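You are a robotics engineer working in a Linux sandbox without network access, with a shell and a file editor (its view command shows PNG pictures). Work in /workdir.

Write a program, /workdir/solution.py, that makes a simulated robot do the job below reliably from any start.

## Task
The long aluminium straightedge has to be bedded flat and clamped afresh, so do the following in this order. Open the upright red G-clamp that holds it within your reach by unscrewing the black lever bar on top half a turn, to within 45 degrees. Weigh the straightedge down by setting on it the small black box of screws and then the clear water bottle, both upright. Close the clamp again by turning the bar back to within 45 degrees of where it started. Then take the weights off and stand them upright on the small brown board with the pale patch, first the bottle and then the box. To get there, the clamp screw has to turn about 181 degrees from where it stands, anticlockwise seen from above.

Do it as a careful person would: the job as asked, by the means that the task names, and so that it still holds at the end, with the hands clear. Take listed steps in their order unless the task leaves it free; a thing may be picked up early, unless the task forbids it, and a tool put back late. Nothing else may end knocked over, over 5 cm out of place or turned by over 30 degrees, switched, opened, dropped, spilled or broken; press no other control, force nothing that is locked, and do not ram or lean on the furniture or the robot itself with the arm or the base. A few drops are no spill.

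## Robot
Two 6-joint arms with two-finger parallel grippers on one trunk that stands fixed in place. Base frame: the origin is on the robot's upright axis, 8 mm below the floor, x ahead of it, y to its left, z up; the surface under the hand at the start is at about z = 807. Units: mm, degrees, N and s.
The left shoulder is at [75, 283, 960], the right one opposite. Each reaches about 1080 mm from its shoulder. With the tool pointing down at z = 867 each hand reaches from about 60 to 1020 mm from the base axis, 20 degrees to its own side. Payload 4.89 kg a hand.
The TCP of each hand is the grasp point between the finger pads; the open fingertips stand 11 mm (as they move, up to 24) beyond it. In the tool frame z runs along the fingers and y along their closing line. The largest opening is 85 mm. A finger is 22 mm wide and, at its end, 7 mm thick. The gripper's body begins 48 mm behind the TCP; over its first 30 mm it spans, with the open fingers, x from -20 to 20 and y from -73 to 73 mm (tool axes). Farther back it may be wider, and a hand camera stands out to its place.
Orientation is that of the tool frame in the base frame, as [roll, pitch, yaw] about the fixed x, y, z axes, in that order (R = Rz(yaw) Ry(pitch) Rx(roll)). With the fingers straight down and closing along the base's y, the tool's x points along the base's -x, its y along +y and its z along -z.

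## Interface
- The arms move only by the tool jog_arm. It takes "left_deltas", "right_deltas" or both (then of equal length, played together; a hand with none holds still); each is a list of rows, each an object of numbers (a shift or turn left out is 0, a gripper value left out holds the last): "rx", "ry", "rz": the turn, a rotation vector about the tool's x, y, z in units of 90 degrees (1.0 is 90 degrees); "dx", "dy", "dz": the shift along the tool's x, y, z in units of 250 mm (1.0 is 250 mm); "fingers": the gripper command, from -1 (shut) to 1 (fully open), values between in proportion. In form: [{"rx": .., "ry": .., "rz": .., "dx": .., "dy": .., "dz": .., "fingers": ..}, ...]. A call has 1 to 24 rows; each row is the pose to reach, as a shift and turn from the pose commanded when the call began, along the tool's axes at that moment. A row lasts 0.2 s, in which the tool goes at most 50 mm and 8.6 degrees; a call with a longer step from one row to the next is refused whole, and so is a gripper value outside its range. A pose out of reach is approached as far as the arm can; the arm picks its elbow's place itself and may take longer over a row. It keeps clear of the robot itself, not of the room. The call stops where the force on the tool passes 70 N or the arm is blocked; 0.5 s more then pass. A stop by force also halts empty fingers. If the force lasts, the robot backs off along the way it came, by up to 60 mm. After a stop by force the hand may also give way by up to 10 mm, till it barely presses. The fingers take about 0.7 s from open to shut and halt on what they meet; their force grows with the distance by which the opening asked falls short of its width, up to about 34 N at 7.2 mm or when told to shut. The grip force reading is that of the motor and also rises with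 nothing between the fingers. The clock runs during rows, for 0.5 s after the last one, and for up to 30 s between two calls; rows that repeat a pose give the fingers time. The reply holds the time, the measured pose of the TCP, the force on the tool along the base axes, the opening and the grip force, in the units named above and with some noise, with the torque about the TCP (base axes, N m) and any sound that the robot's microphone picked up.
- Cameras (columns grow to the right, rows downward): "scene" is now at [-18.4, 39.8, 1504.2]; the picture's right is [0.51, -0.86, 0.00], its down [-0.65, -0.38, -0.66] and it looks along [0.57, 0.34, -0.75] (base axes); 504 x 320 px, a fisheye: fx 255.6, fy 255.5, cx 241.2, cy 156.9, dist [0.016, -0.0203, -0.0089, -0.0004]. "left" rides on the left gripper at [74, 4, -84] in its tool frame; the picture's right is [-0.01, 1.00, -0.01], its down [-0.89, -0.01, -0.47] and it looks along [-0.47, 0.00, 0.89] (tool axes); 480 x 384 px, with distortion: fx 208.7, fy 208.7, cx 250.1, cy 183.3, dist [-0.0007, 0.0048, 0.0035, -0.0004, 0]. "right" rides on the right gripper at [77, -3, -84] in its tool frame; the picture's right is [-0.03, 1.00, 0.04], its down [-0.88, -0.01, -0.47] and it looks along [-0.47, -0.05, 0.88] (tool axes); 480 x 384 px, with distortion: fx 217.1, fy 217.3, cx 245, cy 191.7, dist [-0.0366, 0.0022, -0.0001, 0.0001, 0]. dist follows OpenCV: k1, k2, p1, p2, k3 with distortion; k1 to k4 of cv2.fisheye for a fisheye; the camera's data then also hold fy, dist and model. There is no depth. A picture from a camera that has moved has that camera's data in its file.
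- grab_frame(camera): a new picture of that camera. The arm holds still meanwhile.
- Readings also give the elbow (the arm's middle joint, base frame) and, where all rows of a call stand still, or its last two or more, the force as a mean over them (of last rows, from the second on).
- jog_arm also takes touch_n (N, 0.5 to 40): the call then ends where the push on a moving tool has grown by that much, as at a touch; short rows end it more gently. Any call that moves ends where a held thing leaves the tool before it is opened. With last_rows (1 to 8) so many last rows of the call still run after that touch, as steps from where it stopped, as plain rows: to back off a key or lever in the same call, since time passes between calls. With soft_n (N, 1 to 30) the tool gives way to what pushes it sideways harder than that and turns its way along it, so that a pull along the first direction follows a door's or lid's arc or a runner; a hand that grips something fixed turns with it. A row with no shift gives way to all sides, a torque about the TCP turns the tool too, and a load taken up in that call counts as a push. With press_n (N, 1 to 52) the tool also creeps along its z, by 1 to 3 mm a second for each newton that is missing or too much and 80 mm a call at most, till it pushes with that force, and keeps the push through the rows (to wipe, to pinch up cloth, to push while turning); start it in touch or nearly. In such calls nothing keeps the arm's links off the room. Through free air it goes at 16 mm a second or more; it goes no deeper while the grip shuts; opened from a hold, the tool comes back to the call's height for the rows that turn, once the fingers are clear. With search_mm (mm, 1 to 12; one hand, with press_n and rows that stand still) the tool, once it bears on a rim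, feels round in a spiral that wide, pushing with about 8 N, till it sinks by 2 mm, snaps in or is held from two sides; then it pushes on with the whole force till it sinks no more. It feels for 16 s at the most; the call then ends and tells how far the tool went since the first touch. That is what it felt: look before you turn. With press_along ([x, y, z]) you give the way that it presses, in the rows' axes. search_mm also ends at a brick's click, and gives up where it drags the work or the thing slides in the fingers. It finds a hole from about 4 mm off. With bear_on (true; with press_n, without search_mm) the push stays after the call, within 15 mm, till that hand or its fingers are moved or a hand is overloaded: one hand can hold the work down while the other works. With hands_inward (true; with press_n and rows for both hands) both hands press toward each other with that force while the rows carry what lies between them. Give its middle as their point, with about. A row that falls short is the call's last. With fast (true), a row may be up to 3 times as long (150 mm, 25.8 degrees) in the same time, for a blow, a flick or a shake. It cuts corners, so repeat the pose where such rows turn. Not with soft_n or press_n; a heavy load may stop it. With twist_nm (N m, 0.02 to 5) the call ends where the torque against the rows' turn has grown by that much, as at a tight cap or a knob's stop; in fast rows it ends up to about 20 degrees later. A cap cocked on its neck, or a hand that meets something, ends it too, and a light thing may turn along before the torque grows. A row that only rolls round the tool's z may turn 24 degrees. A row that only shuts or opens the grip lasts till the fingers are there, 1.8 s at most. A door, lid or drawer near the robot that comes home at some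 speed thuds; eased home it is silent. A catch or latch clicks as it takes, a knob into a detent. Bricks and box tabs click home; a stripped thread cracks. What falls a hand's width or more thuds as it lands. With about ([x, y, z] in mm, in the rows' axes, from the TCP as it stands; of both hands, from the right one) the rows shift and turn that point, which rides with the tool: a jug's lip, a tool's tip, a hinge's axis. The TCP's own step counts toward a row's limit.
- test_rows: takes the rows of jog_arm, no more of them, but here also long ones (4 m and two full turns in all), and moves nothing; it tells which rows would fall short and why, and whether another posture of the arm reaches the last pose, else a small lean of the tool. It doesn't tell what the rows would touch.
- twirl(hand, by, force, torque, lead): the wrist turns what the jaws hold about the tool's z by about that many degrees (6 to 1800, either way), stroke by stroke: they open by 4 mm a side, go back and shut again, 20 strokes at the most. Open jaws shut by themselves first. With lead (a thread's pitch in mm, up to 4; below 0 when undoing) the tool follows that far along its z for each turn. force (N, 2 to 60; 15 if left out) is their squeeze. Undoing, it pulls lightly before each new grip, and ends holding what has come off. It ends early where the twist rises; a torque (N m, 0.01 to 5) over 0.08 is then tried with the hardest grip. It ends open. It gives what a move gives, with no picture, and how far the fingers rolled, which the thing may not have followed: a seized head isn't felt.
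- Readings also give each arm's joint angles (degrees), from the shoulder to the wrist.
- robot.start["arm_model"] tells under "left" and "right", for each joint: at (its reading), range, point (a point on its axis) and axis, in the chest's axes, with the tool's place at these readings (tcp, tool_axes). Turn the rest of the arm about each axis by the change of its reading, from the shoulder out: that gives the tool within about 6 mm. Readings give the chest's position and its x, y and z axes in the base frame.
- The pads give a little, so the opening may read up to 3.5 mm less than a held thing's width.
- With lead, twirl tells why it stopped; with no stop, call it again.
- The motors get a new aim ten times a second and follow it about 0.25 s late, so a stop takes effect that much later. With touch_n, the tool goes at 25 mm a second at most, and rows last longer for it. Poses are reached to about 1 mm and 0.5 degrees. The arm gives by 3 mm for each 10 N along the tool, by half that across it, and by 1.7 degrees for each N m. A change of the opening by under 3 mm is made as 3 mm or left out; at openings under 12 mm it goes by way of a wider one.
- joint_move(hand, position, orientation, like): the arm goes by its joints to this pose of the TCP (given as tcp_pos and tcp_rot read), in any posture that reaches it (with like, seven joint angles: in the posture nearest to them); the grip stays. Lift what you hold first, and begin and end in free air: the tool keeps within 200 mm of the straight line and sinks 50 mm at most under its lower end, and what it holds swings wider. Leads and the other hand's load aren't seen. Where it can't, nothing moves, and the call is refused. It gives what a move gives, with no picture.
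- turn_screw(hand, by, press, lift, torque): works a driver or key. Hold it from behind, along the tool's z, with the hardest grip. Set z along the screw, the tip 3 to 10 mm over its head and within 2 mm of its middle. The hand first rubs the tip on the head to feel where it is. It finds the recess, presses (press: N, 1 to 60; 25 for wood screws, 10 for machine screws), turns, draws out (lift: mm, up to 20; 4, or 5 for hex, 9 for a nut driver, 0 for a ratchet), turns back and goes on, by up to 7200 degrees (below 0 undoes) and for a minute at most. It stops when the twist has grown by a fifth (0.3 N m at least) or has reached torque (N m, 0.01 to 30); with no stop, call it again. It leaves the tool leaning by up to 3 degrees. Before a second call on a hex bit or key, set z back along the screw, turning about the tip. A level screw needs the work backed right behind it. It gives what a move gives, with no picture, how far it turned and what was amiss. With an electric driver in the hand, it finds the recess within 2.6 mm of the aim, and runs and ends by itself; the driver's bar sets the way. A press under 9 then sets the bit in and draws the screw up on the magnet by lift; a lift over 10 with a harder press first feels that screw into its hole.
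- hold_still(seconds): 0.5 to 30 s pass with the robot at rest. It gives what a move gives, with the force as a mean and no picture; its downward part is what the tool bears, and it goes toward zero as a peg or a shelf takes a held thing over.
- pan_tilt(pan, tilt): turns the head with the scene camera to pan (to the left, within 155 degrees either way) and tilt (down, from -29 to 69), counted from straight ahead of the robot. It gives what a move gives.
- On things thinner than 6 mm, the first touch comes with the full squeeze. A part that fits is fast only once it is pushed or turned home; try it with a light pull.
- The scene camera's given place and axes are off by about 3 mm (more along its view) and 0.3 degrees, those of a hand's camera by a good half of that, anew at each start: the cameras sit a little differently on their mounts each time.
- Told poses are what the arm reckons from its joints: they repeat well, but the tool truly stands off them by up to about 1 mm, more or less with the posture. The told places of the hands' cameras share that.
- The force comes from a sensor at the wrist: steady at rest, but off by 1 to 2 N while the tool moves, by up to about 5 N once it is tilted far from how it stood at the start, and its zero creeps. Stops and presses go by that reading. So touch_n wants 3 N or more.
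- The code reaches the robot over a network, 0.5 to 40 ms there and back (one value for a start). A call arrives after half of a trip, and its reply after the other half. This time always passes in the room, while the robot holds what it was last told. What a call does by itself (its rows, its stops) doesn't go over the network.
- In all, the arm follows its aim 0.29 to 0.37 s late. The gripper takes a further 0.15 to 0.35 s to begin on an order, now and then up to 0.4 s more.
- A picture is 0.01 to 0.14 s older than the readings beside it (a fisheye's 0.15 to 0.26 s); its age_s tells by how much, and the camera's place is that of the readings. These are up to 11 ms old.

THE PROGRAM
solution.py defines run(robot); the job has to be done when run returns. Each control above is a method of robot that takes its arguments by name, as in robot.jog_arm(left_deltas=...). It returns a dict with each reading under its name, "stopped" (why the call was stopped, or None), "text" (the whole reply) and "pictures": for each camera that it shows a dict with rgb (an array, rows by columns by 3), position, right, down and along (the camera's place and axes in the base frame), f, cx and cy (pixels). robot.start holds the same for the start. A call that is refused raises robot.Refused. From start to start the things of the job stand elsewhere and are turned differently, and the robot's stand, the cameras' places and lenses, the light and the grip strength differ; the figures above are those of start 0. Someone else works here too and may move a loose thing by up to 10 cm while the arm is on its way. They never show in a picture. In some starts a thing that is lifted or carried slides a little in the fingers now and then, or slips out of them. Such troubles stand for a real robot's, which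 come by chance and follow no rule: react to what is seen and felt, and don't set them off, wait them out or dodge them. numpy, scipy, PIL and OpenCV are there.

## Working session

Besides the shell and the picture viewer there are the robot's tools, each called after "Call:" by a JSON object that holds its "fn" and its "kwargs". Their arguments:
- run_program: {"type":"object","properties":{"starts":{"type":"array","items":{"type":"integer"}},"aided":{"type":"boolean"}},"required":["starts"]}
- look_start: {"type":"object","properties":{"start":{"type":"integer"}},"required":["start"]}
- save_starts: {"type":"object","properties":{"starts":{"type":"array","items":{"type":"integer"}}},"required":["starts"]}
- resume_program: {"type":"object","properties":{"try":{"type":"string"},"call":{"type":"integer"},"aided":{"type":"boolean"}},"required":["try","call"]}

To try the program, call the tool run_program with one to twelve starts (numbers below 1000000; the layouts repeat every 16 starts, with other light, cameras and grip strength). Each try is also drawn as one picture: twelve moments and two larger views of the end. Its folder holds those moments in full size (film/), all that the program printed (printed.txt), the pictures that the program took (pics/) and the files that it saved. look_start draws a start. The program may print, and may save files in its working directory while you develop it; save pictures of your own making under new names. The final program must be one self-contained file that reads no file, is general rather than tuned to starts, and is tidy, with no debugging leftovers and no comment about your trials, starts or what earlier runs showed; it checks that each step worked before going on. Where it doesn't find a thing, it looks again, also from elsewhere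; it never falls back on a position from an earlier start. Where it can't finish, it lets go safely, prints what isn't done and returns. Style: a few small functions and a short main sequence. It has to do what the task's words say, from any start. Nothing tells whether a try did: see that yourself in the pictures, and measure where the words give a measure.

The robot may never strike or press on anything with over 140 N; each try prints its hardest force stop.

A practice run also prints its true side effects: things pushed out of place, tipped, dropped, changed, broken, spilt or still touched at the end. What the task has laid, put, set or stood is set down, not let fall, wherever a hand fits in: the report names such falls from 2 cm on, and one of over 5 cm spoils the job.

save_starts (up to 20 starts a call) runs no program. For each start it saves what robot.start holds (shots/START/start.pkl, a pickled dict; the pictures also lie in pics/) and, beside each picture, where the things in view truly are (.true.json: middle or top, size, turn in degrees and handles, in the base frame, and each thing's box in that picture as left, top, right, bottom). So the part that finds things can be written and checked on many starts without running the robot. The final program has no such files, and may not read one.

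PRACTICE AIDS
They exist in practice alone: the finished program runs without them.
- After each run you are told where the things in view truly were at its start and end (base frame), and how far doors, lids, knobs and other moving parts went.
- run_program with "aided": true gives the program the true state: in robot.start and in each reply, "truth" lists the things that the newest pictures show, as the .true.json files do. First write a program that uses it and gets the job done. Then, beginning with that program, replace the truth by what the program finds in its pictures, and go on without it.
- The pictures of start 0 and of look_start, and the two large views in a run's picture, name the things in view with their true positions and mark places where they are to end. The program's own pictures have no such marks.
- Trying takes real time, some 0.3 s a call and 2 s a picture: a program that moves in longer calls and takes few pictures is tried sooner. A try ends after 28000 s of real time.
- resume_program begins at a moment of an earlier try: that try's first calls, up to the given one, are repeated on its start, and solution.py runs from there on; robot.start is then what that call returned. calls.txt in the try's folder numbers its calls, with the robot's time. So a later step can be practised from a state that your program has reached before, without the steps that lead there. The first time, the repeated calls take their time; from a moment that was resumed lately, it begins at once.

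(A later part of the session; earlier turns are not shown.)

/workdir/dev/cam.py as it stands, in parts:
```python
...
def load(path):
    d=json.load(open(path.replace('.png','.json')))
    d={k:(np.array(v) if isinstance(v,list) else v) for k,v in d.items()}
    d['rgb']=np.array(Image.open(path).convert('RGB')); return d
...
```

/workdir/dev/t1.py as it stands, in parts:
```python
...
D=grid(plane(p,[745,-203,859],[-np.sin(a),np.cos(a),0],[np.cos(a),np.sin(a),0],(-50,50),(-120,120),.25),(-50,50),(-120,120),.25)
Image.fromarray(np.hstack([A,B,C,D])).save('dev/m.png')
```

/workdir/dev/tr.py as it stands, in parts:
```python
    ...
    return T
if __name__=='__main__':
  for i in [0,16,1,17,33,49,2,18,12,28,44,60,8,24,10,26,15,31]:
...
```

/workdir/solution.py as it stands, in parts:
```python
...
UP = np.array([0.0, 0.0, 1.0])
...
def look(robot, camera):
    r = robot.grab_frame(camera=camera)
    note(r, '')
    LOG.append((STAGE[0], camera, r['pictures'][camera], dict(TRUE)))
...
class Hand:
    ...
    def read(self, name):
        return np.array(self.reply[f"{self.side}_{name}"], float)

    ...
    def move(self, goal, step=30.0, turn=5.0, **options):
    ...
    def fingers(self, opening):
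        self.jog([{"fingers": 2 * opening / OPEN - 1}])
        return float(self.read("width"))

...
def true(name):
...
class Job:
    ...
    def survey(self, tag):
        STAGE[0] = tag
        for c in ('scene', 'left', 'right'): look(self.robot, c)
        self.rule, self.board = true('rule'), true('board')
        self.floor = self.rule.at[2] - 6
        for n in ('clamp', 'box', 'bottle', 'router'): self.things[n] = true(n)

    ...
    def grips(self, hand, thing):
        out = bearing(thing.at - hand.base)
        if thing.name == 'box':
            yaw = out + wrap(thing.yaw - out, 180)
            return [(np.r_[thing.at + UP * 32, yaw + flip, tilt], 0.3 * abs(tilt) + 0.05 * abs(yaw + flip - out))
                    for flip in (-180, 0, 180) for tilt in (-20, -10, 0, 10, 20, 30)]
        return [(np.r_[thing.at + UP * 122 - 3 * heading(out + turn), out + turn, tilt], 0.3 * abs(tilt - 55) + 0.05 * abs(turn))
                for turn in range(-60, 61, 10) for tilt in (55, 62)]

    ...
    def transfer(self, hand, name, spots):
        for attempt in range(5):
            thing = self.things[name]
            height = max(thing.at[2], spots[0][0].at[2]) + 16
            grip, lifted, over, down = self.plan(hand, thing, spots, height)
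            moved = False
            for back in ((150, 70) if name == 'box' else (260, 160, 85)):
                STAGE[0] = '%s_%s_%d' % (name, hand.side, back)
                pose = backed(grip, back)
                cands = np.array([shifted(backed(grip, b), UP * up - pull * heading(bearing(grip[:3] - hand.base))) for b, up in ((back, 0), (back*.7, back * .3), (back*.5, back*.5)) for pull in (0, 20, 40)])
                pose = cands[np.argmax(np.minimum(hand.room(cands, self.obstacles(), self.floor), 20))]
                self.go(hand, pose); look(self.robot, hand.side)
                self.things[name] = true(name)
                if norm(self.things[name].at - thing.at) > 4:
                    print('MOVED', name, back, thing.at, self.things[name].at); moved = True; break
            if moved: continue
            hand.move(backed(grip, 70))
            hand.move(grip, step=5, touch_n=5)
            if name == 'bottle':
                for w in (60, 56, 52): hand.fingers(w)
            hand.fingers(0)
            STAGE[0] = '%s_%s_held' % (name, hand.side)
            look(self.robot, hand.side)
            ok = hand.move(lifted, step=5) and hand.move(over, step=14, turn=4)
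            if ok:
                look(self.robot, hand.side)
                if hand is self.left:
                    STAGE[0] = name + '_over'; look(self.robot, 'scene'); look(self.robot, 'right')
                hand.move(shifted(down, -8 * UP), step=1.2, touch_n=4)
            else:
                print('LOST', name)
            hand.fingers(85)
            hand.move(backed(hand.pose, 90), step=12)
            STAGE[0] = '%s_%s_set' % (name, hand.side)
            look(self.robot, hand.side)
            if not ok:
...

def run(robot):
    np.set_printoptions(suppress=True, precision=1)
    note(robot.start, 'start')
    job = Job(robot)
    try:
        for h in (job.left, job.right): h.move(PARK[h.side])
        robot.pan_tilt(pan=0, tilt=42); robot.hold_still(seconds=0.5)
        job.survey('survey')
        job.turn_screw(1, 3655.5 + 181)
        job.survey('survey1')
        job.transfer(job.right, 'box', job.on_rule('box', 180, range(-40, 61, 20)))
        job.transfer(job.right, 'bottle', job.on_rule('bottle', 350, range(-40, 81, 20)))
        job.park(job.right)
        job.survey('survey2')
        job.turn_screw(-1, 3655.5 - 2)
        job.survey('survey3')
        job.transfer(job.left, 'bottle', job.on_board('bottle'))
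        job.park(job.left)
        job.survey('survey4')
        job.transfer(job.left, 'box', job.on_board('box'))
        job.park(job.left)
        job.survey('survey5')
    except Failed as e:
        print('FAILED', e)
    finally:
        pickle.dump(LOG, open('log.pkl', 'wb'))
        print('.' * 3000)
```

Call:
{"fn": "run_program", "kwargs": {"starts": [1,12], "aided": true}}

```text
start 1: the program ran to its end; ended at 235 s after 158 calls; force stops 0; side effects: none; picture: runs/006_start1/film.png
truly, at the start (base frame, mm): clamp screw middle [544.0, 100.0, 961.0], turned to 3655.5 degrees (shut 0.0, open 16650.0); box of wood screws middle [785.0, -134.0, 822.0], turned -93.0 degrees; aluminium straightedge middle [816.0, 118.0, 799.0], turned -86.0 degrees; water bottle middle [1046.0, -43.0, 902.0], turned 50.0 degrees; laminated test board middle [606.0, 382.0, 805.0], turned 86.0 degrees; router switch middle [516.0, -178.0, 865.0], turned to -12.0 degrees (shut -12.0, open 12.0); base clamp knob middle [591.0, -192.0, 879.0], turned to -0.0 degrees (shut 0.0, open 180.0); depth wheel middle [561.0, -232.0, 875.0], turned to -0.0 degrees (shut -160.0, open 91.0); trim router middle [544.0, -204.0, 832.0], turned 59.0 degrees; spindle lock middle [566.0, -165.0, 827.0], slid to 0.0 (shut 0.0, open 12.0); router base middle [599.0, -228.0, 835.0], slid to -0.0 (shut -14.0, open 8.0); near g-clamp middle [513.0, 133.0, 861.0], turned -48.0 degrees; collet nut middle [622.0, -242.0, 836.0], turned to 240.0 degrees (shut 0.0, open 240.0)
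truly, at the end (base frame, mm): clamp screw middle [547.0, 100.0, 961.0], turned to 3654.5 degrees (shut 0.0, open 16650.0); box of wood screws middle [602.0, 322.0, 840.0], turned 146.0 degrees; aluminium straightedge middle [816.0, 118.0, 799.0], turned -86.0 degrees; water bottle middle [611.0, 460.0, 920.0], turned 66.0 degrees; laminated test board middle [606.0, 382.0, 805.0], turned 86.0 degrees; lid middle [611.0, 460.0, 1024.0], turned 66.0 degrees; depth wheel middle [561.0, -232.0, 875.0], turned to -0.0 degrees (shut -160.0, open 91.0); base clamp knob middle [591.0, -192.0, 879.0], turned to -0.0 degrees (shut 0.0, open 180.0); router switch middle [516.0, -178.0, 865.0], turned to -12.0 degrees (shut -12.0, open 12.0); router base middle [599.0, -228.0, 835.0], slid to -0.0 (shut -14.0, open 8.0)
truly, parts that move: clamp screw turns from 0 (shut) to 16650 (open) degrees: 3655.5 at the start, 3654.3 to 3836.6 on the way, 3654.5 at the end; router switch turns from -12 (shut) to 12 (open) degrees: -12 at the start, -12 to -12 on the way, -12 at the end; base clamp knob turns from 0 (shut) to 180 (open) degrees: -0 at the start, -0 to -0 on the way, -0 at the end; depth wheel turns from -160 (shut) to 91 (open) degrees: -0 at the start, -0 to -0 on the way, -0 at the end; spindle lock slides from 0 (shut) to 12 (open) mm: 0 at the start, 0 to 0 on the way, 0 at the end; router base slides from -14 (shut) to 8 (open) mm: -0 at the start, -0 to -0 on the way, -0 at the end; collet nut turns from 0 (shut) to 240 (open) degrees: 240 at the start, 240 to 240 on the way, 240 at the end; clamp pad slides from 0 (shut) to 185 (open) mm: 40.6 at the start, 40.6 to 75 on the way, 40.6 at the end
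................................................................................................................................................................................................................................................................................................................................................................................................................................................................................................................................................................................................................................................................................................................................................................................................................................................................................................................................................................................................................................................................................................................................................................................................................................................................................................................................................................................................................................................................................................................................................................................................................................................................................................................................................................................................................................................................................................................................................................................................................................................................................................................................................................................................................................................................................................................................................................................................................................................................................................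...................................................................................................

start 12: the program ran to its end; ended at 235 s after 157 calls; force stops 0; side effects: spare clamp was pushed out of place; test board was pushed out of place; picture: runs/006_start12/film.png
truly, at the start (base frame, mm): clamp screw middle [568.0, 23.0, 957.0], turned to 3655.5 degrees (shut 0.0, open 16650.0); box of wood screws middle [819.0, -139.0, 818.0], turned 59.0 degrees; aluminium straightedge middle [841.0, 16.0, 795.0], turned -91.0 degrees; water bottle middle [1037.0, -158.0, 898.0], turned 7.0 degrees; laminated test board middle [956.0, 236.0, 801.0], turned 161.0 degrees; base clamp knob middle [589.0, -272.0, 875.0], turned to -0.0 degrees (shut 0.0, open 180.0); router switch middle [514.0, -251.0, 861.0], turned to -12.0 degrees (shut -12.0, open 12.0); depth wheel middle [554.0, -309.0, 871.0], turned to -0.0 degrees (shut -160.0, open 91.0); near g-clamp middle [541.0, 59.0, 857.0], turned -53.0 degrees; trim router middle [541.0, -279.0, 828.0], turned 54.0 degrees; spindle lock middle [566.0, -242.0, 823.0], slid to 0.0 (shut 0.0, open 12.0); router base middle [593.0, -308.0, 831.0], slid to -0.0 (shut -14.0, open 8.0); collet nut middle [615.0, -324.0, 832.0], turned to 240.0 degrees (shut 0.0, open 240.0); clamp pad middle [568.0, 23.0, 804.0], slid to 40.6 (shut 0.0, open 185.0)
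truly, at the end (base frame, mm): clamp screw middle [571.0, 23.0, 957.0], turned to 3654.7 degrees (shut 0.0, open 16650.0); box of wood screws middle [897.0, 252.0, 818.0], turned 86.0 degrees; aluminium straightedge middle [841.0, 16.0, 795.0], turned -91.0 degrees; water bottle middle [1074.0, 339.0, 916.0], turned 19.0 degrees; laminated test board middle [1005.0, 382.0, 801.0], turned 148.0 degrees; depth wheel middle [554.0, -309.0, 871.0], turned to -0.0 degrees (shut -160.0, open 91.0); base clamp knob middle [589.0, -272.0, 875.0], turned to -0.0 degrees (shut 0.0, open 180.0); router switch middle [514.0, -251.0, 861.0], turned to -12.0 degrees (shut -12.0, open 12.0); router base middle [593.0, -308.0, 831.0], slid to -0.0 (shut -14.0, open 8.0); trim router middle [541.0, -279.0, 828.0], turned 54.0 degrees; collet nut middle [615.0, -324.0, 832.0], turned to 240.0 degrees (shut 0.0, open 240.0)
truly, parts that move: clamp screw turns from 0 (shut) to 16650 (open) degrees: 3655.5 at the start, 3654.5 to 3836.5 on the way, 3654.7 at the end; base clamp knob turns from 0 (shut) to 180 (open) degrees: -0 at the start, -0 to -0 on the way, -0 at the end; router switch turns from -12 (shut) to 12 (open) degrees: -12 at the start, -12 to -12 on the way, -12 at the end; depth wheel turns from -160 (shut) to 91 (open) degrees: -0 at the start, -0 to -0 on the way, -0 at the end; spindle lock slides from 0 (shut) to 12 (open) mm: 0 at the start, 0 to 0 on the way, 0 at the end; router base slides from -14 (shut) to 8 (open) mm: -0 at the start, -0 to -0 on the way, -0 at the end; collet nut turns from 0 (shut) to 240 (open) degrees: 240 at the start, 240 to 240 on the way, 240 at the end; clamp pad slides from 0 (shut) to 185 (open) mm: 40.6 at the start, 40.6 to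 42.6 on the way, 40.6 at the end
..............................................................................................................................................................................................................................................................................................................................................................................................................................................................................................................................................................................................................................................................................................................................................................................................................................................................................................................................................................................................................................................................................................................................................................................................................................................................................................................................................................................................................................................................................................................................................................................................................................................................................................................................................................................................................................................................................................................................................................................................................................................................................................................................................................................................................................................................................................................................................................................................................................................................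.....................................................................................................................................
```

```bash
cd /workdir; ls runs/006_start12; cut -c1-250 runs/006_start12/printed.txt | sed 's/  */ /g; s/: the force on the tool changed.* the row.s line[^[]*/ /' | sed -n '24,400p' | grep -v '^route 1' | awk 'NR<48 || NR>66'
```

```text
calls.txt
film
film.png
log.pkl
pics
printed.txt
solution.py
 44.8 l [ 568. 24. 1126. 87. -0.] w50.4 g0 F[-0.3 -0.7 -0.4] [819, -139, 818] 59 0 | [1037, -158, 898] 7 0 | [956, 236, 801] 161 0
 46.2 l [ 568. 24. 1126. 87. -0.] w85.3 g0 F[-0.6 -0.3 -0.2] [819, -139, 818] 59 0 | [1037, -158, 898] 7 0 | [956, 236, 801] 161 0
 51.5 l [ 468. 399. 1231. -20. 18.] w85.3 g0 F[-0.1 -0.5 0.4] [819, -139, 818] 59 0 | [1037, -158, 898] 7 0 | [956, 236, 801] 161 0
PLAN box right 34.355446701099204 [ 819. -139. 824. 59. 0.] [755. 17. 830. -1. 0.] room 39.48999062765466
 55.9 r [ 819. -140. 972. 59. -0.] w85.3 g0 F[-0.3 -1.2 0.2] [819, -139, 818] 59 0 | [1037, -158, 898] 7 0 | [956, 236, 801] 161 0
 57.4 r [ 819. -139. 894. 59. -0.] w85.3 g0 F[0. 0.1 0.4] [819, -139, 818] 59 0 | [1037, -158, 898] 7 0 | [956, 236, 801] 161 0
 58.9 r [ 819. -139. 894. 59. -0.] w85.3 g0 F[ 0.1 -0.3 0.3] [819, -139, 818] 59 0 | [1037, -158, 898] 7 0 | [956, 236, 801] 161 0
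 63.2 r [ 819. -139. 823. 59. 0.] w85.3 g0 F[-0.1 -0.6 -0.4] [819, -139, 818] 59 0 | [1037, -158, 898] 7 0 | [956, 236, 801] 161 0
 65.0 r [ 819. -139. 824. 59. 0.] w70.9 g30 F[-0.9 -1. -0.1] [819, -139, 818] 59 0 | [1037, -158, 898] 7 0 | [956, 236, 801] 161 0
 66.9 r [ 820. -139. 846. 59. -0.] w70.9 g29 F[-0.6 -1. -5.8] [820, -140, 840] 59 1 | [1037, -158, 898] 7 0 | [956, 236, 801] 161 0
 70.8 r [754. 17. 846. -1. -0.] w70.6 g29 F[-0.1 -0.6 -4.8] [755, 17, 840] 0 0 | [1037, -158, 898] 7 0 | [956, 236, 801] 161 0
 74.5 r [755. 18. 830. -1. 0.] w70.6 g30 F[-0.3 -1. -5.2] stopped in row 16 (right hand) [756, 17, 824] -1 0 | [1037, -158, 8
 75.8 r [755. 18. 830. -1. 0.] w85.3 g0 F[-0.2 -0.6 -0.2] [756, 17, 824] -1 0 | [1037, -158, 898] 7 0 | [956, 236, 801] 161 0
 78.2 r [755. 18. 920. -1. 0.] w85.3 g0 F[-0.6 -0.7 -0.7] [756, 17, 824] -1 0 | [1037, -158, 898] 7 0 | [956, 236, 801] 161 0
PLAN bottle right 39.55572546567866 [1034. -159. 914. 15. 55.] [903. 13. 920. 37. 55.] room 40.0
 81.7 r [ 829. -214. 1064. 15. 55.] w85.3 g0 F[-2.6 0.1 -0.7] [756, 17, 824] -1 0 | [1037, -158, 898] 7 0 | [956, 236, 801] 161 0
 83.4 r [ 907. -192. 1006. 15. 55.] w85.3 g0 F[-1.7 0. -0.8] [756, 17, 824] -1 0 | [1037, -158, 898] 7 0 | [956, 236, 801] 161 0
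 84.9 r [ 967. -176. 962. 15. 55.] w85.3 g0 F[-2. -0.6 -1.1] [756, 17, 824] -1 0 | [1037, -158, 898] 7 0 | [956, 236, 801] 161 0
 86.3 r [ 978. -174. 954. 15. 55.] w85.3 g0 F[-2.4 0.4 -0.4] [756, 17, 824] -1 0 | [1037, -158, 898] 7 0 | [956, 236, 801] 161 0
 90.6 r [1034. -158. 915. 15. 55.] w85.3 g0 F[-2.1 0. -0.7] [756, 17, 824] -1 0 | [1037, -158, 898] 7 0 | [956, 236, 801] 161 0
 92.1 r [1034. -158. 915. 15. 55.] w61.6 g3 F[-2. 0.2 -0.5] [756, 17, 824] -1 0 | [1037, -158, 898] 6 0 | [956, 236, 801] 161 0
 94.0 r [1034. -158. 915. 15. 55.] w58.7 g11 F[-3.2 0.1 -0.2] [756, 17, 824] -1 0 | [1038, -158, 898] 5 0 | [956, 236, 801] 161 0
 96.3 r [1034. -158. 915. 15. 55.] w57.2 g20 F[-2.2 0.6 2. ] [756, 17, 824] -1 0 | [1038, -158, 898] 5 0 | [956, 236, 801] 161 0
 97.7 r [1034. -158. 915. 15. 55.] w56.5 g28 F[-2.1 -0.3 2.1] [756, 17, 824] -1 0 | [1038, -158, 898] 5 0 | [956, 236, 801] 161 0
 99.6 r [1034. -159. 935. 15. 55.] w56.2 g26 F[-1.6 0.1 -5.8] [756, 17, 824] -1 0 | [1039, -159, 918] 5 0 | [956, 236, 801] 161 0
103.7 r [902. 13. 937. 38. 55.] w56.2 g26 F[-2. -0.9 -5.2] [756, 17, 824] -1 0 | [906, 14, 920] 28 1 | [956, 236, 801] 161 0
107.4 r [903. 13. 922. 37. 55.] w56.2 g26 F[-2.1 -1.2 -3.3] stopped in row 16 (right hand) [756, 17, 824] -1 0 | [907, 15, 904]
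108.6 r [903. 13. 922. 37. 55.] w85.0 g0 F[-2.3 -1.2 -0.8] [756, 17, 824] -1 0 | [906, 14, 904] 28 0 | [956, 236, 801] 161 0
111.1 r [845. -32. 973. 37. 55.] w85.0 g0 F[-2.3 -0.6 -0.6] [756, 17, 824] -1 0 | [906, 14, 904] 28 0 | [956, 236, 801] 161 0
116.0 r [ 468. -398. 1231. 35. 28.] w85.0 g0 F[-1.5 -0.6 -1.5] [756, 17, 824] -1 0 | [906, 14, 904] 28 0 | [956, 236, 801] 161 0
119.7 l [ 556. 33. 1123. 25. -0.] w85.3 g0 F[-0.2 0.2 0.4] [756, 17, 824] -1 0 | [906, 14, 904] 28 0 | [956, 236, 801] 161 0
124.0 l [ 555. 34. 1123. -55. 0.] w85.3 g0 F[-0.7 -0.6 0.4] [756, 17, 824] -1 0 | [906, 14, 904] 28 0 | [956, 236, 801] 161 0
125.5 l [ 555. 34. 1123. -55. 0.] w50.4 g0 F[-0.5 -0.6 0.5] [756, 17, 824] -1 0 | [906, 14, 904] 28 0 | [956, 236, 801] 161 0
128.9 l [ 555. 33. 1103. 7. 0.] w50.4 g0 F[-0.3 -0.3 1. ] [756, 17, 824] -1 0 | [906, 14, 904] 28 0 | [956, 236, 801] 161 0
132.4 l [ 556. 33. 1083. 69. -0.] w50.4 g0 F[-0.4 -0.3 1. ] [756, 17, 824] -1 0 | [906, 14, 904] 28 0 | [956, 236, 801] 161 0
135.5 l [ 556. 33. 1042. 69. -0.] w50.4 g0 F[-0.7 -0.3 0.8] [756, 17, 824] -1 0 | [906, 14, 904] 28 0 | [956, 236, 801] 161 0
137.0 l [ 556. 32. 1043. 69. -0.] w18.4 g29 F[ 1.6 -0.9 0.4] [756, 17, 824] -1 0 | [906, 14, 904] 28 0 | [956, 236, 801] 161 0
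138.5 l [ 555. 32. 1042. 49. 1.] w17.6 g30 F[ 1.4 -1. 2.5] [756, 17, 824] -1 0 | [906, 14, 904] 28 0 | [956, 236, 801] 161 0
139.9 l [ 556. 32. 1042. 29. 0.] w17.6 g30 F[ 4.1 -4.4 0.3] [756, 17, 824] -1 0 | [906, 14, 904] 28 0 | [956, 236, 801] 161 0
141.4 l [ 557. 31. 1042. 9. 0.] w17.6 g30 F[ 5.5 -5. 1.7] [756, 17, 824] -1 0 | [906, 14, 904] 28 0 | [956, 236, 801] 161 0
142.8 l [ 559. 30. 1042. -11. 0.] w17.3 g30 F[ 7.2 -4.8 1.1] [756, 17, 824] -1 0 | [906, 14, 904] 28 0 | [956, 236, 801] 161 0
144.3 l [ 560. 29. 1042. -31. 0.] w17.3 g30 F[ 8.3 -5.8 1. ] [756, 17, 824] -1 0 | [906, 14, 904] 28 0 | [956, 236, 801] 161 0
146.0 l [ 562. 29. 1042. -51. -0.] w17.3 g30 F[10.9 -6.3 1. ] [756, 17, 824] -1 0 | [906, 14, 904] 28 0 | [956, 236, 801] 161 0
147.4 l [ 564. 28. 1042. -71. -0.] w17.6 g30 F[11.9 -6.8 0.7] [756, 17, 824] -1 0 | [906, 14, 904] 28 0 | [956, 236, 801] 161 0
148.9 l [ 566. 26. 1042. -91. -0.] w17.6 g30 F[11.8 -6.4 0.6] [756, 17, 824] -1 0 | [906, 14, 904] 28 0 | [956, 236, 801] 161 0
150.4 l [ 568. 25. 1042. -111. -0.] w17.6 g30 F[10.3 -4.5 0.9] [756, 17, 824] -1 0 | [906, 14, 904] 28 0 | [956, 236, 801] 161 0
151.8 l [ 570. 25. 1042. -130. -0.] w17.6 g30 F[11.5 -5.6 0.9] [756, 17, 824] -1 0 | [906, 14, 904] 28 0 | [956, 236, 801] 161 0
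194.9 l [1029. 212. 933. -32. 55.] w85.3 g0 F[-0.1 -1.1 1.2] [756, 17, 824] -1 0 | [1033, 209, 916] 31 0 | [956, 236, 801] 161 0
197.3 l [967. 251. 984. -32. 55.] w85.3 g0 F[-0.3 -0.7 1. ] [756, 17, 824] -1 0 | [1033, 209, 916] 31 0 | [956, 236, 801] 161 0
202.2 l [ 471. 399. 1231. -20. 18.] w85.3 g0 F[ 0.4 -0.4 0.2] [756, 17, 824] -1 0 | [1033, 209, 916] 31 0 | [956, 236, 801] 161 0
PLAN box left 27.145143907947173 [756. 17. 830. -1. -10.] [899. 256. 842. 86. -10.] room 35.33904353499035
207.1 l [782. 19. 975. -1. -10.] w85.3 g0 F[-0.8 -0.2 0.6] [756, 17, 824] -1 0 | [1033, 209, 916] 31 0 | [956, 236, 801] 161 0
208.6 l [769. 17. 899. -1. -10.] w85.3 g0 F[-0.9 -0.3 1.2] [756, 17, 824] -1 0 | [1033, 209, 916] 31 0 | [956, 236, 801] 161 0
210.1 l [768. 16. 899. -1. -10.] w85.3 g0 F[-0.7 -0.4 0.8] [756, 17, 824] -1 0 | [1033, 209, 916] 31 0 | [956, 236, 801] 161 0
214.4 l [756. 17. 830. -1. -10.] w85.3 g0 F[-0.2 -0.2 0.9] [756, 17, 824] -1 0 | [1033, 209, 916] 31 0 | [956, 236, 801] 161 0
216.5 l [756. 17. 830. -1. -10.] w70.9 g29 F[-0.8 -1.3 0.5] [756, 17, 824] -1 0 | [1033, 209, 916] 31 0 | [956, 236, 801] 161 0
219.2 l [756. 17. 858. -1. -10.] w65.9 g30 F[-0.6 -0.4 -5.1] [756, 17, 832] -1 0 | [1033, 209, 916] 31 0 | [956, 236, 801] 161 0
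224.4 l [898. 253. 858. 86. -11.] w65.5 g29 F[-6.5 -8.3 -2.8] [897, 252, 833] 86 1 | [1073, 339, 916] 19 0 | [1004, 381, 801] 149 0
226.3 l [898. 253. 856. 86. -11.] w65.5 g29 F[-1.9 -4. -4.2] stopped in row 6 (left hand) [898, 253, 830] 86 1 | [1074, 339, 9
227.5 l [899. 256. 857. 86. -10.] w85.3 g0 F[-1.1 -0.6 0.6] [897, 252, 818] 86 0 | [1074, 339, 916] 19 0 | [1005, 382, 801] 148 0
230.0 l [900. 271. 945. 86. -10.] w85.3 g0 F[-0.7 -0.9 0.3] [897, 252, 818] 86 0 | [1074, 339, 916] 19 0 | [1005, 382, 801] 148 0
235.3 l [ 471. 401. 1231. -20. 18.] w85.3 g0 F[-0.4 -0.6 0.5] [897, 252, 818] 86 0 | [1074, 339, 916] 19 0 | [1005, 382, 801] 148 0
..........................................................................................................................................................................................................................................................
```

View /workdir/runs/006_start12/film.png

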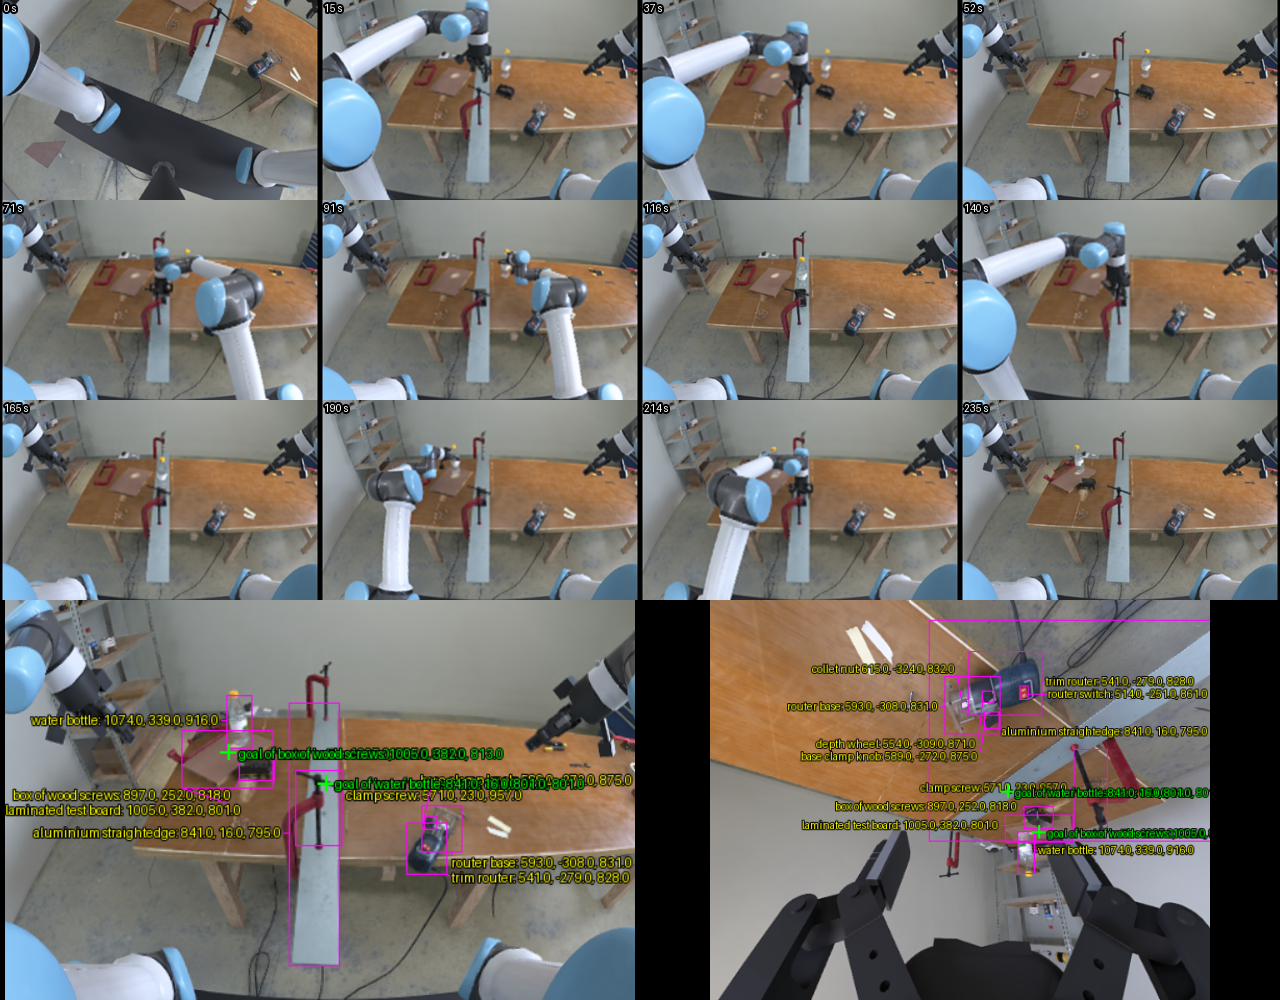

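```bash
cd /workdir && cut -c1-75 runs/006_start1/printed.txt | sed 's/  */ /g' | grep ' l ' | sed -n '5,42p'; cat > dev/lg.py <<'E'
import sys,pickle,numpy as np,cv2,glob,re
def sheet(items,cols,sc,out='dev/m.png'):
    ims=[]
    for tag,rgb in items:
        im=cv2.resize(np.ascontiguousarray(rgb[...,::-1]),None,fx=sc,fy=sc,interpolation=cv2.INTER_CUBIC if sc>1 else cv2.INTER_AREA)
        cv2.putText(im,tag,(3,12),0,0.42,(0,255,255),1); ims.append(im)
    H=max(i.shape[0] for i in ims);W=max(i.shape[1] for i in ims)
    M=np.zeros(((len(ims)+cols-1)//cols*H,cols*W,3),np.uint8)
    for k,i in enumerate(ims): M[k//cols*H:k//cols*H+i.shape[0],k%cols*W:k%cols*W+i.shape[1]]=i
    cv2.imwrite(out,M)
if __name__=='__main__':
    items=[]
    for d in sys.argv[4:]:
        for st,cam,p,T in pickle.load(open(d+'/log.pkl','rb')):
            if re.fullmatch(sys.argv[1],st+':'+cam): items.append((d.split('start')[-1]+' '+st+':'+cam,p['rgb']))
    sheet(items,int(sys.argv[2]),float(sys.argv[3]))
E
python3 dev/lg.py '(?!survey[13]).*' 8 0.5 runs/006_start1
```

```text
 19.5 l [ 544. 100. 1085. -119. 0.] w50.5 g0 F[-0.1 0. 0.9] [785, -
 22.7 l [ 544. 100. 1045. -119. -0.] w50.5 g0 F[ 0. -0.1 0.9] [785, -
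 24.1 l [ 544. 100. 1045. -118. -0.] w17.6 g23 F[ 0.4 -0.3 0.6] [785, 
 25.7 l [ 544. 100. 1045. -99. -0.] w16.7 g23 F[-0.2 0.3 0.6] [785, 
 27.2 l [ 544. 100. 1045. -79. -0.] w16.7 g22 F[-0.6 0.3 0.6] [785, 
 28.7 l [ 544. 100. 1045. -59. 0.] w16.7 g24 F[-1.8 1.1 0.5] [785, 
 30.1 l [ 544. 100. 1045. -39. 0.] w16.7 g23 F[-2.2 1.5 -0.2] [785, 
 31.6 l [ 544. 100. 1045. -19. 0.] w16.7 g23 F[-1.8 1.4 0.1] [785, 
 33.1 l [ 544. 100. 1045. 1. 0.] w16.7 g23 F[-1.6 1. 0. ] [785, 
 34.6 l [ 543. 101. 1045. 21. 0.] w16.7 g23 F[-1.9 0.8 0.2] [785, 
 36.1 l [ 543. 100. 1045. 41. -0.] w16.7 g23 F[-1.9 1.1 0.7] [785, 
 37.6 l [ 543. 100. 1045. 61. 0.] w16.7 g22 F[-1.3 0.9 0. ] [785, 
 39.0 l [ 543. 100. 1045. 81. -0.] w16.7 g23 F[-1.6 0.9 0. ] [785, 
 40.5 l [ 543. 100. 1045. 92. -0.] w16.7 g22 F[-1.5 0.9 0. ] [785, 
 42.0 l [ 544. 100. 1045. 93. 0.] w50.5 g0 F[-0.6 -0.1 0.1] [785, -
 43.5 l [ 544. 100. 1130. 93. 0.] w50.5 g0 F[ 0.2 -0.1 0.2] [785, -
 44.8 l [ 544. 100. 1130. 93. 0.] w85.3 g0 F[ 0.3 0. -0.2] [785, -
 50.2 l [ 470. 401. 1229. -20. 18.] w85.3 g0 F[-0.4 -0.4 0.5] [785, -
118.0 l [ 531. 107. 1126. 25. -0.] w85.3 g0 F[0.2 0. 0.3] [732, 112,
122.1 l [ 532. 108. 1127. -55. 0.] w85.3 g0 F[-0.3 -0.3 0.3] [732, 1
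123.6 l [ 532. 108. 1127. -55. 0.] w50.5 g0 F[-0.1 -0.1 0.2] [732, 1
127.1 l [ 532. 108. 1107. 9. 0.] w50.5 g0 F[-0.1 -0.2 0.9] [732, 1
130.5 l [ 532. 107. 1088. 72. 0.] w50.5 g0 F[0.1 0.1 0.2] [732, 112,
133.7 l [ 532. 108. 1046. 72. 0.] w50.5 g0 F[0.2 0.5 0.9] [732, 112,
135.2 l [ 532. 108. 1046. 72. 0.] w18.9 g22 F[0.2 0. 0.6] [732, 112
136.7 l [ 532. 108. 1046. 52. 1.] w17.6 g23 F[ 1.5 -0.2 0.6] [732, 
138.2 l [ 532. 108. 1046. 32. 1.] w17.6 g23 F[ 4.5 -3.3 0. ] [732, 
139.7 l [ 534. 107. 1046. 12. 1.] w17.6 g23 F[ 5.2 -3.9 0.2] [732, 
141.2 l [ 535. 105. 1046. -8. 1.] w17.6 g23 F[ 8.6 -4.5 0.2] [732, 
142.7 l [ 537. 105. 1046. -28. 0.] w17.6 g23 F[ 8.8 -4.8 -0.1] [732, 
144.1 l [ 538. 104. 1046. -47. 0.] w17.6 g23 F[11.1 -6.7 -0.1] [732, 
145.6 l [ 541. 103. 1046. -68. -0.] w17.6 g23 F[ 9.4 -5. -0.1] [732, 
147.3 l [ 542. 102. 1046. -87. -0.] w17.6 g23 F[11.2 -7.1 0.3] [732, 
148.8 l [ 544. 101. 1046. -107. -0.] w17.6 g23 F[12.2 -5.7 0.6] [732, 
150.2 l [ 546. 100. 1046. -127. -0.] w17.6 g23 F[ 9.3 -3.8 0.6] [732, 
151.7 l [ 546. 100. 1046. -137. -0.] w18.1 g22 F[ 6.8 -2. 0.1] [732, 
154.1 l [ 547. 100. 1046. -137. -0.] w50.0 g0 F[-0.3 0.3 0.1] [732, 1
155.5 l [ 545. 101. 1131. -139. -0.] w50.0 g0 F[0.1 0.7 0.1] [732, 112,
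```

View /workdir/dev/m.png

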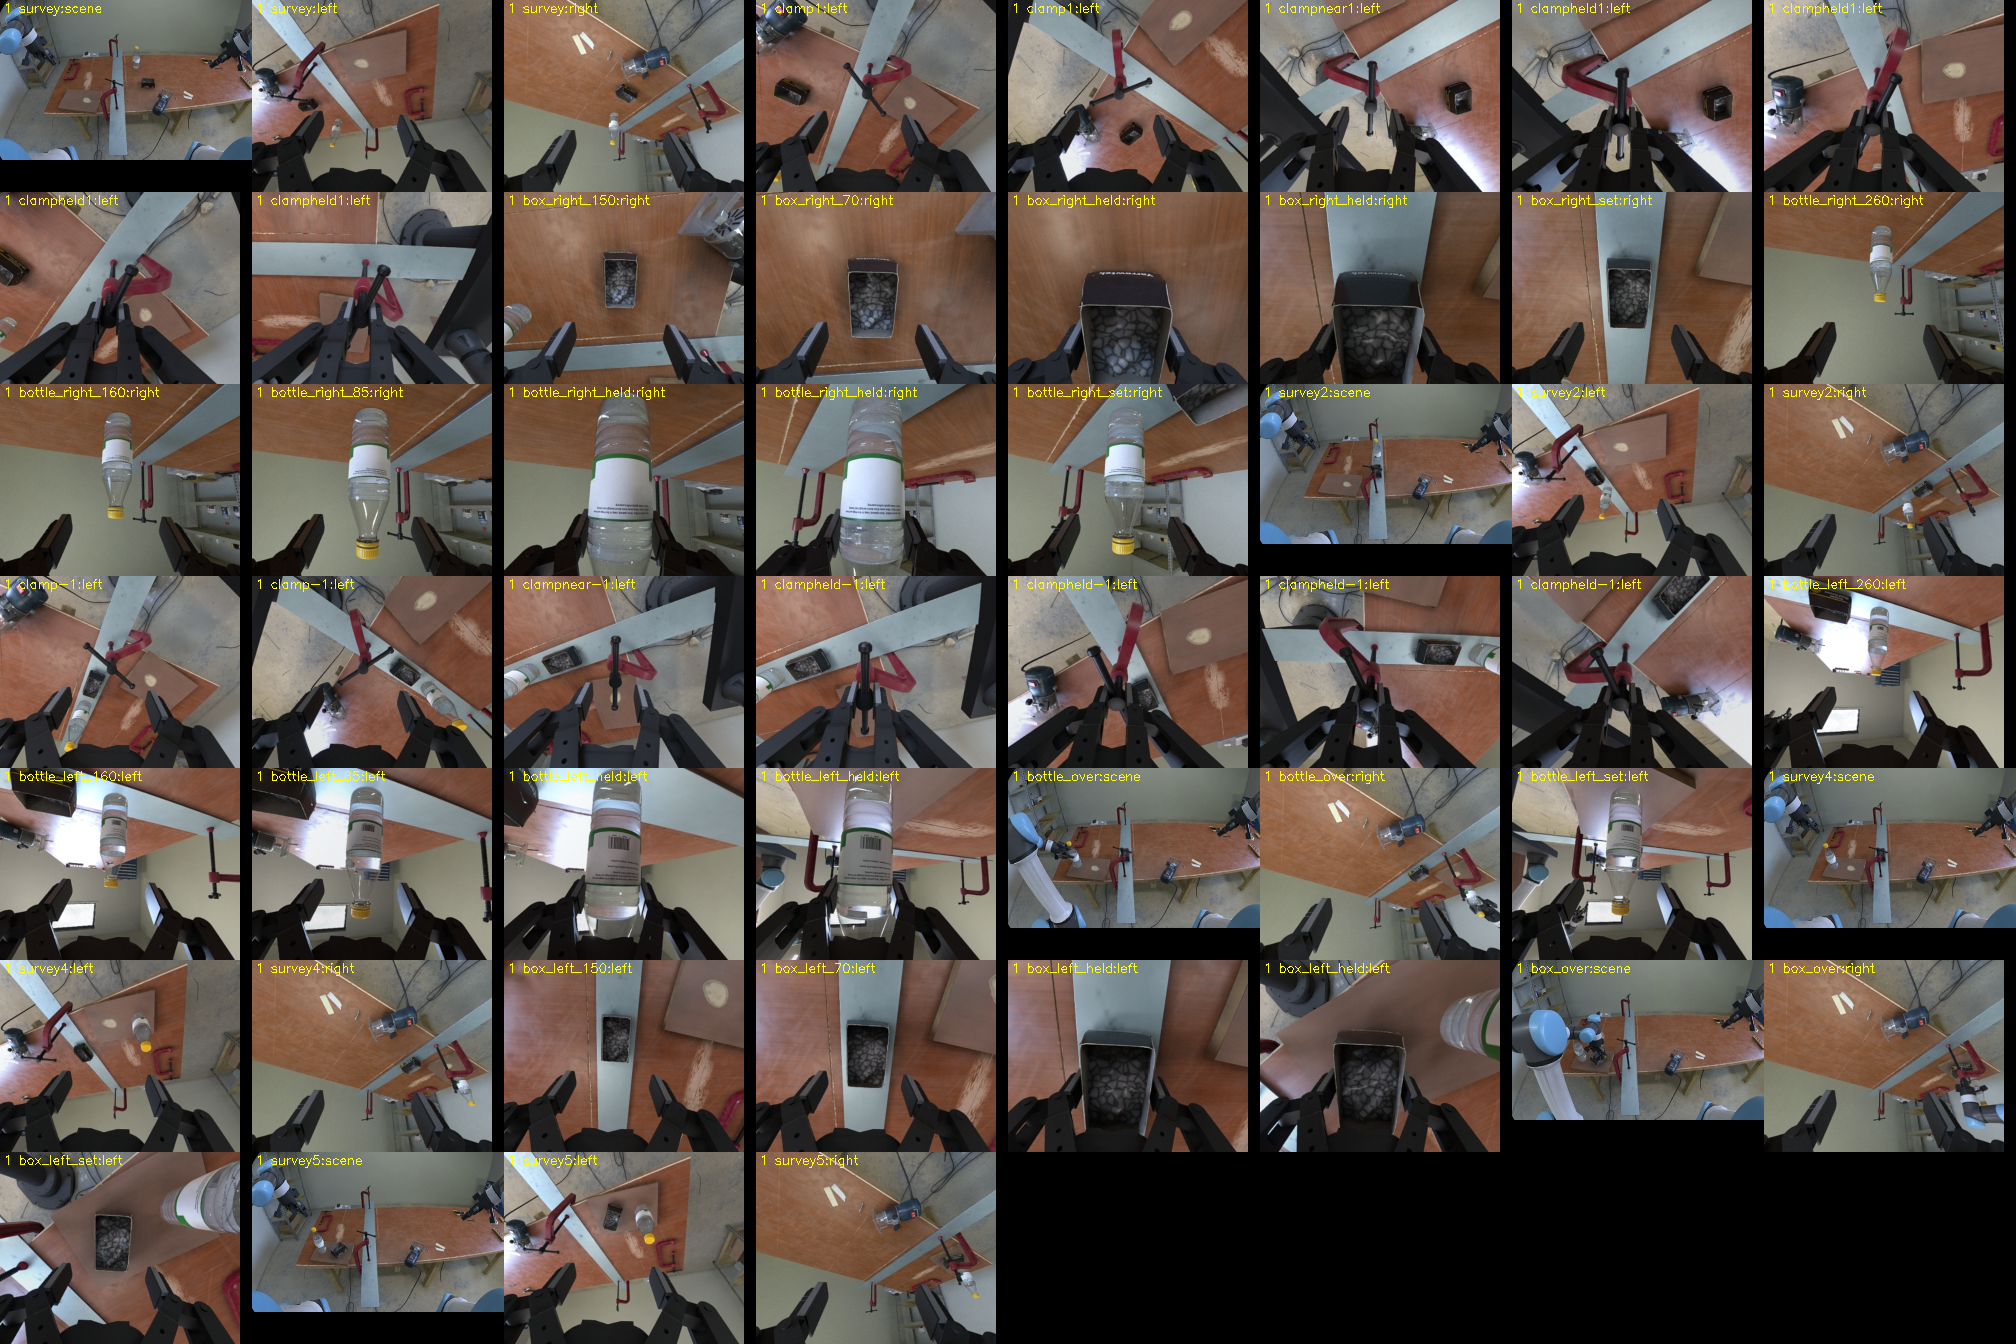

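```bash
cd /workdir && cut -c1-250 runs/006_start1/printed.txt | sed 's/  */ /g; s/: the force on the tool changed.* the row.s line[^[]*/ /' | grep -v '^route 1' | tail -32 | head -30
python3 - <<'E'
s=open('solution.py').read()
s=s.replace("thing.at + UP * 32, yaw + flip","thing.at + UP * 27, yaw + flip")
s=s.replace("spots[0][0].at[2]) + 16","spots[0][0].at[2]) + 26")
s=s.replace("""            if name == 'bottle':
                for w in (60, 56, 52): hand.fingers(w)
""","")
s=s.replace("""            ok = hand.move(lifted, step=5) and hand.move(over, step=14, turn=4)
""","""            ok = hand.move(lifted, step=5)
            look(self.robot, hand.side)
            for pose in np.linspace(lifted, over, 5)[1:]:
                ok = ok and hand.move(pose, step=10, turn=4, touch_n=4)
""")
s=s.replace("print('.' * 3000)","print('.' * 300)")
s=s.replace("        job.survey('survey1')\n","").replace("        job.survey('survey2')\n","        job.things['clamp']=true('clamp')\n")
s=s.replace("def run(robot):\n","def run(robot):\n    import sys; out = sys.stdout; sys.stdout = open('log.txt', 'w')\n").replace("        print('.' * 300)","        sys.stdout.close(); sys.stdout = out")
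open('solution.py','w').write(s)
E
cp solution.py dev/aided1.py
```

```text
160.5 l [ 507. 251. 1180. -79. 9.] w85.3 g0 F[0.2 0.4 0.2] [732, 112, 828] -176 0 | [881, 123, 908] 72 0 | [606, 382, 805] 86 0
163.8 l [ 470. 399. 1231. -20. 18.] w85.3 g0 F[-0.5 -0.4 0. ] [732, 112, 828] -176 0 | [881, 123, 908] 72 0 | [606, 382, 805] 86 0
PLAN bottle left 23.369047771399913 [880. 126. 924. -70. 55.] [611. 465. 936. -76. 55.] room 25.984546684030136
167.4 l [ 807. 326. 1072. -70. 55.] w85.3 g0 F[-1. 0.1 -0.8] [732, 112, 828] -176 0 | [881, 123, 908] 72 0 | [606, 382, 805] 86 0
169.1 l [ 834. 248. 1017. -70. 55.] w84.8 g0 F[-0.9 0.7 -0.3] [732, 112, 828] -176 0 | [881, 123, 908] 72 0 | [606, 382, 805] 86 0
170.6 l [856. 190. 973. -70. 55.] w84.8 g0 F[-1.1 0.8 -0.7] [732, 112, 828] -176 0 | [881, 123, 908] 72 0 | [606, 382, 805] 86 0
172.1 l [860. 180. 964. -70. 55.] w84.8 g0 F[-1. 1.1 -0.4] [732, 112, 828] -176 0 | [881, 123, 908] 72 0 | [606, 382, 805] 86 0
176.4 l [880. 126. 923. -70. 55.] w84.8 g0 F[-1.2 0.6 -0.5] [732, 112, 828] -176 0 | [881, 123, 908] 72 0 | [606, 382, 805] 86 0
177.9 l [880. 126. 924. -70. 55.] w61.3 g3 F[-1.6 0.5 -0.7] [732, 112, 828] -176 0 | [881, 123, 908] 72 0 | [606, 382, 805] 86 0
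179.6 l [880. 126. 924. -70. 55.] w58.9 g9 F[-1.1 0.8 -0.2] [732, 112, 828] -176 0 | [881, 123, 908] 72 0 | [606, 382, 805] 86 0
181.1 l [880. 126. 924. -70. 55.] w56.7 g19 F[-0.9 1.1 -0.1] [732, 112, 828] -176 0 | [881, 123, 908] 72 0 | [606, 382, 805] 86 0
182.0 l [880. 126. 924. -70. 55.] w56.7 g18 F[-1.3 1. -0.1] [732, 112, 828] -176 0 | [881, 123, 908] 72 0 | [606, 382, 805] 86 0
184.1 l [880. 126. 951. -70. 55.] w56.7 g18 F[-0.8 0.3 -5.4] [732, 112, 828] -176 0 | [882, 122, 935] 72 0 | [606, 382, 805] 86 0
188.8 l [745. 295. 953. -72. 55.] w56.4 g22 F[-0.6 0.2 -5.2] [732, 112, 828] -176 0 | [746, 291, 937] 70 1 | [606, 382, 805] 86 0
192.9 l [610. 465. 952. -76. 55.] w56.4 g22 F[-0.6 0.3 -5. ] [732, 112, 828] -176 0 | [611, 461, 936] 66 0 | [606, 382, 805] 86 0
196.4 l [611. 464. 936. -76. 55.] w56.4 g22 F[-0.9 0.8 -4.4] stopped in row 15 (left hand) [732, 112, 828] -176 0 | [611, 460, 
197.9 l [611. 464. 936. -76. 55.] w85.3 g0 F[-0.9 0.8 -0.8] [732, 112, 828] -176 0 | [611, 460, 920] 66 0 | [606, 382, 805] 86 0
200.4 l [593. 536. 987. -76. 55.] w85.3 g0 F[-1. 0.4 -1.3] [732, 112, 828] -176 0 | [611, 460, 920] 66 0 | [606, 382, 805] 86 0
204.1 l [ 469. 400. 1230. -20. 18.] w85.3 g0 F[-0.3 -0.3 0. ] [732, 112, 828] -176 0 | [611, 460, 920] 66 0 | [606, 382, 805] 86 0
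PLAN box left 26.753616382099302 [732. 112. 834. 4. -10.] [602. 322. 846. -34. -10.] room 34.67700691982735
208.3 l [760. 116. 981. 4. -10.] w85.3 g0 F[ 0.2 0.3 -0.3] [732, 112, 828] -176 0 | [611, 460, 920] 66 0 | [606, 382, 805] 86 0
209.8 l [744. 113. 903. 4. -10.] w85.3 g0 F[0.4 0.3 0.2] [732, 112, 828] -176 0 | [611, 460, 920] 66 0 | [606, 382, 805] 86 0
211.3 l [744. 112. 903. 4. -10.] w85.3 g0 F[0.2 0.5 0.2] [732, 112, 828] -176 0 | [611, 460, 920] 66 0 | [606, 382, 805] 86 0
215.6 l [732. 112. 833. 4. -10.] w85.3 g0 F[ 0.1 -0.1 0. ] [732, 112, 828] -176 0 | [611, 460, 920] 66 0 | [606, 382, 805] 86 0
217.8 l [732. 112. 834. 4. -10.] w70.7 g22 F[0.9 0.5 0. ] [732, 112, 828] -176 0 | [611, 460, 920] 66 0 | [606, 382, 805] 86 0
219.9 l [732. 112. 862. 4. -10.] w70.7 g23 F[-0.1 0.5 -5.5] [732, 112, 856] -176 0 | [611, 460, 920] 66 0 | [606, 382, 805] 86 0
224.3 l [603. 322. 862. -34. -10.] w70.7 g23 F[ 0.1 -0.2 -5.1] [603, 322, 852] 146 0 | [611, 460, 920] 66 0 | [606, 382, 805] 86 0
227.5 l [602. 322. 850. -34. -10.] w70.7 g22 F[ 0.3 0.2 -4.5] stopped in row 13 (left hand) [602, 322, 840] 146 0 | [611, 460, 9
228.8 l [602. 322. 850. -34. -10.] w85.3 g0 F[0.4 0.7 0. ] [602, 322, 840] 146 0 | [611, 460, 920] 66 0 | [606, 382, 805] 86 0
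231.3 l [614. 314. 938. -34. -10.] w85.3 g0 F[ 0.1 0.8 -0.1] [602, 322, 840] 146 0 | [611, 460, 920] 66 0 | [606, 382, 805] 86 0
```

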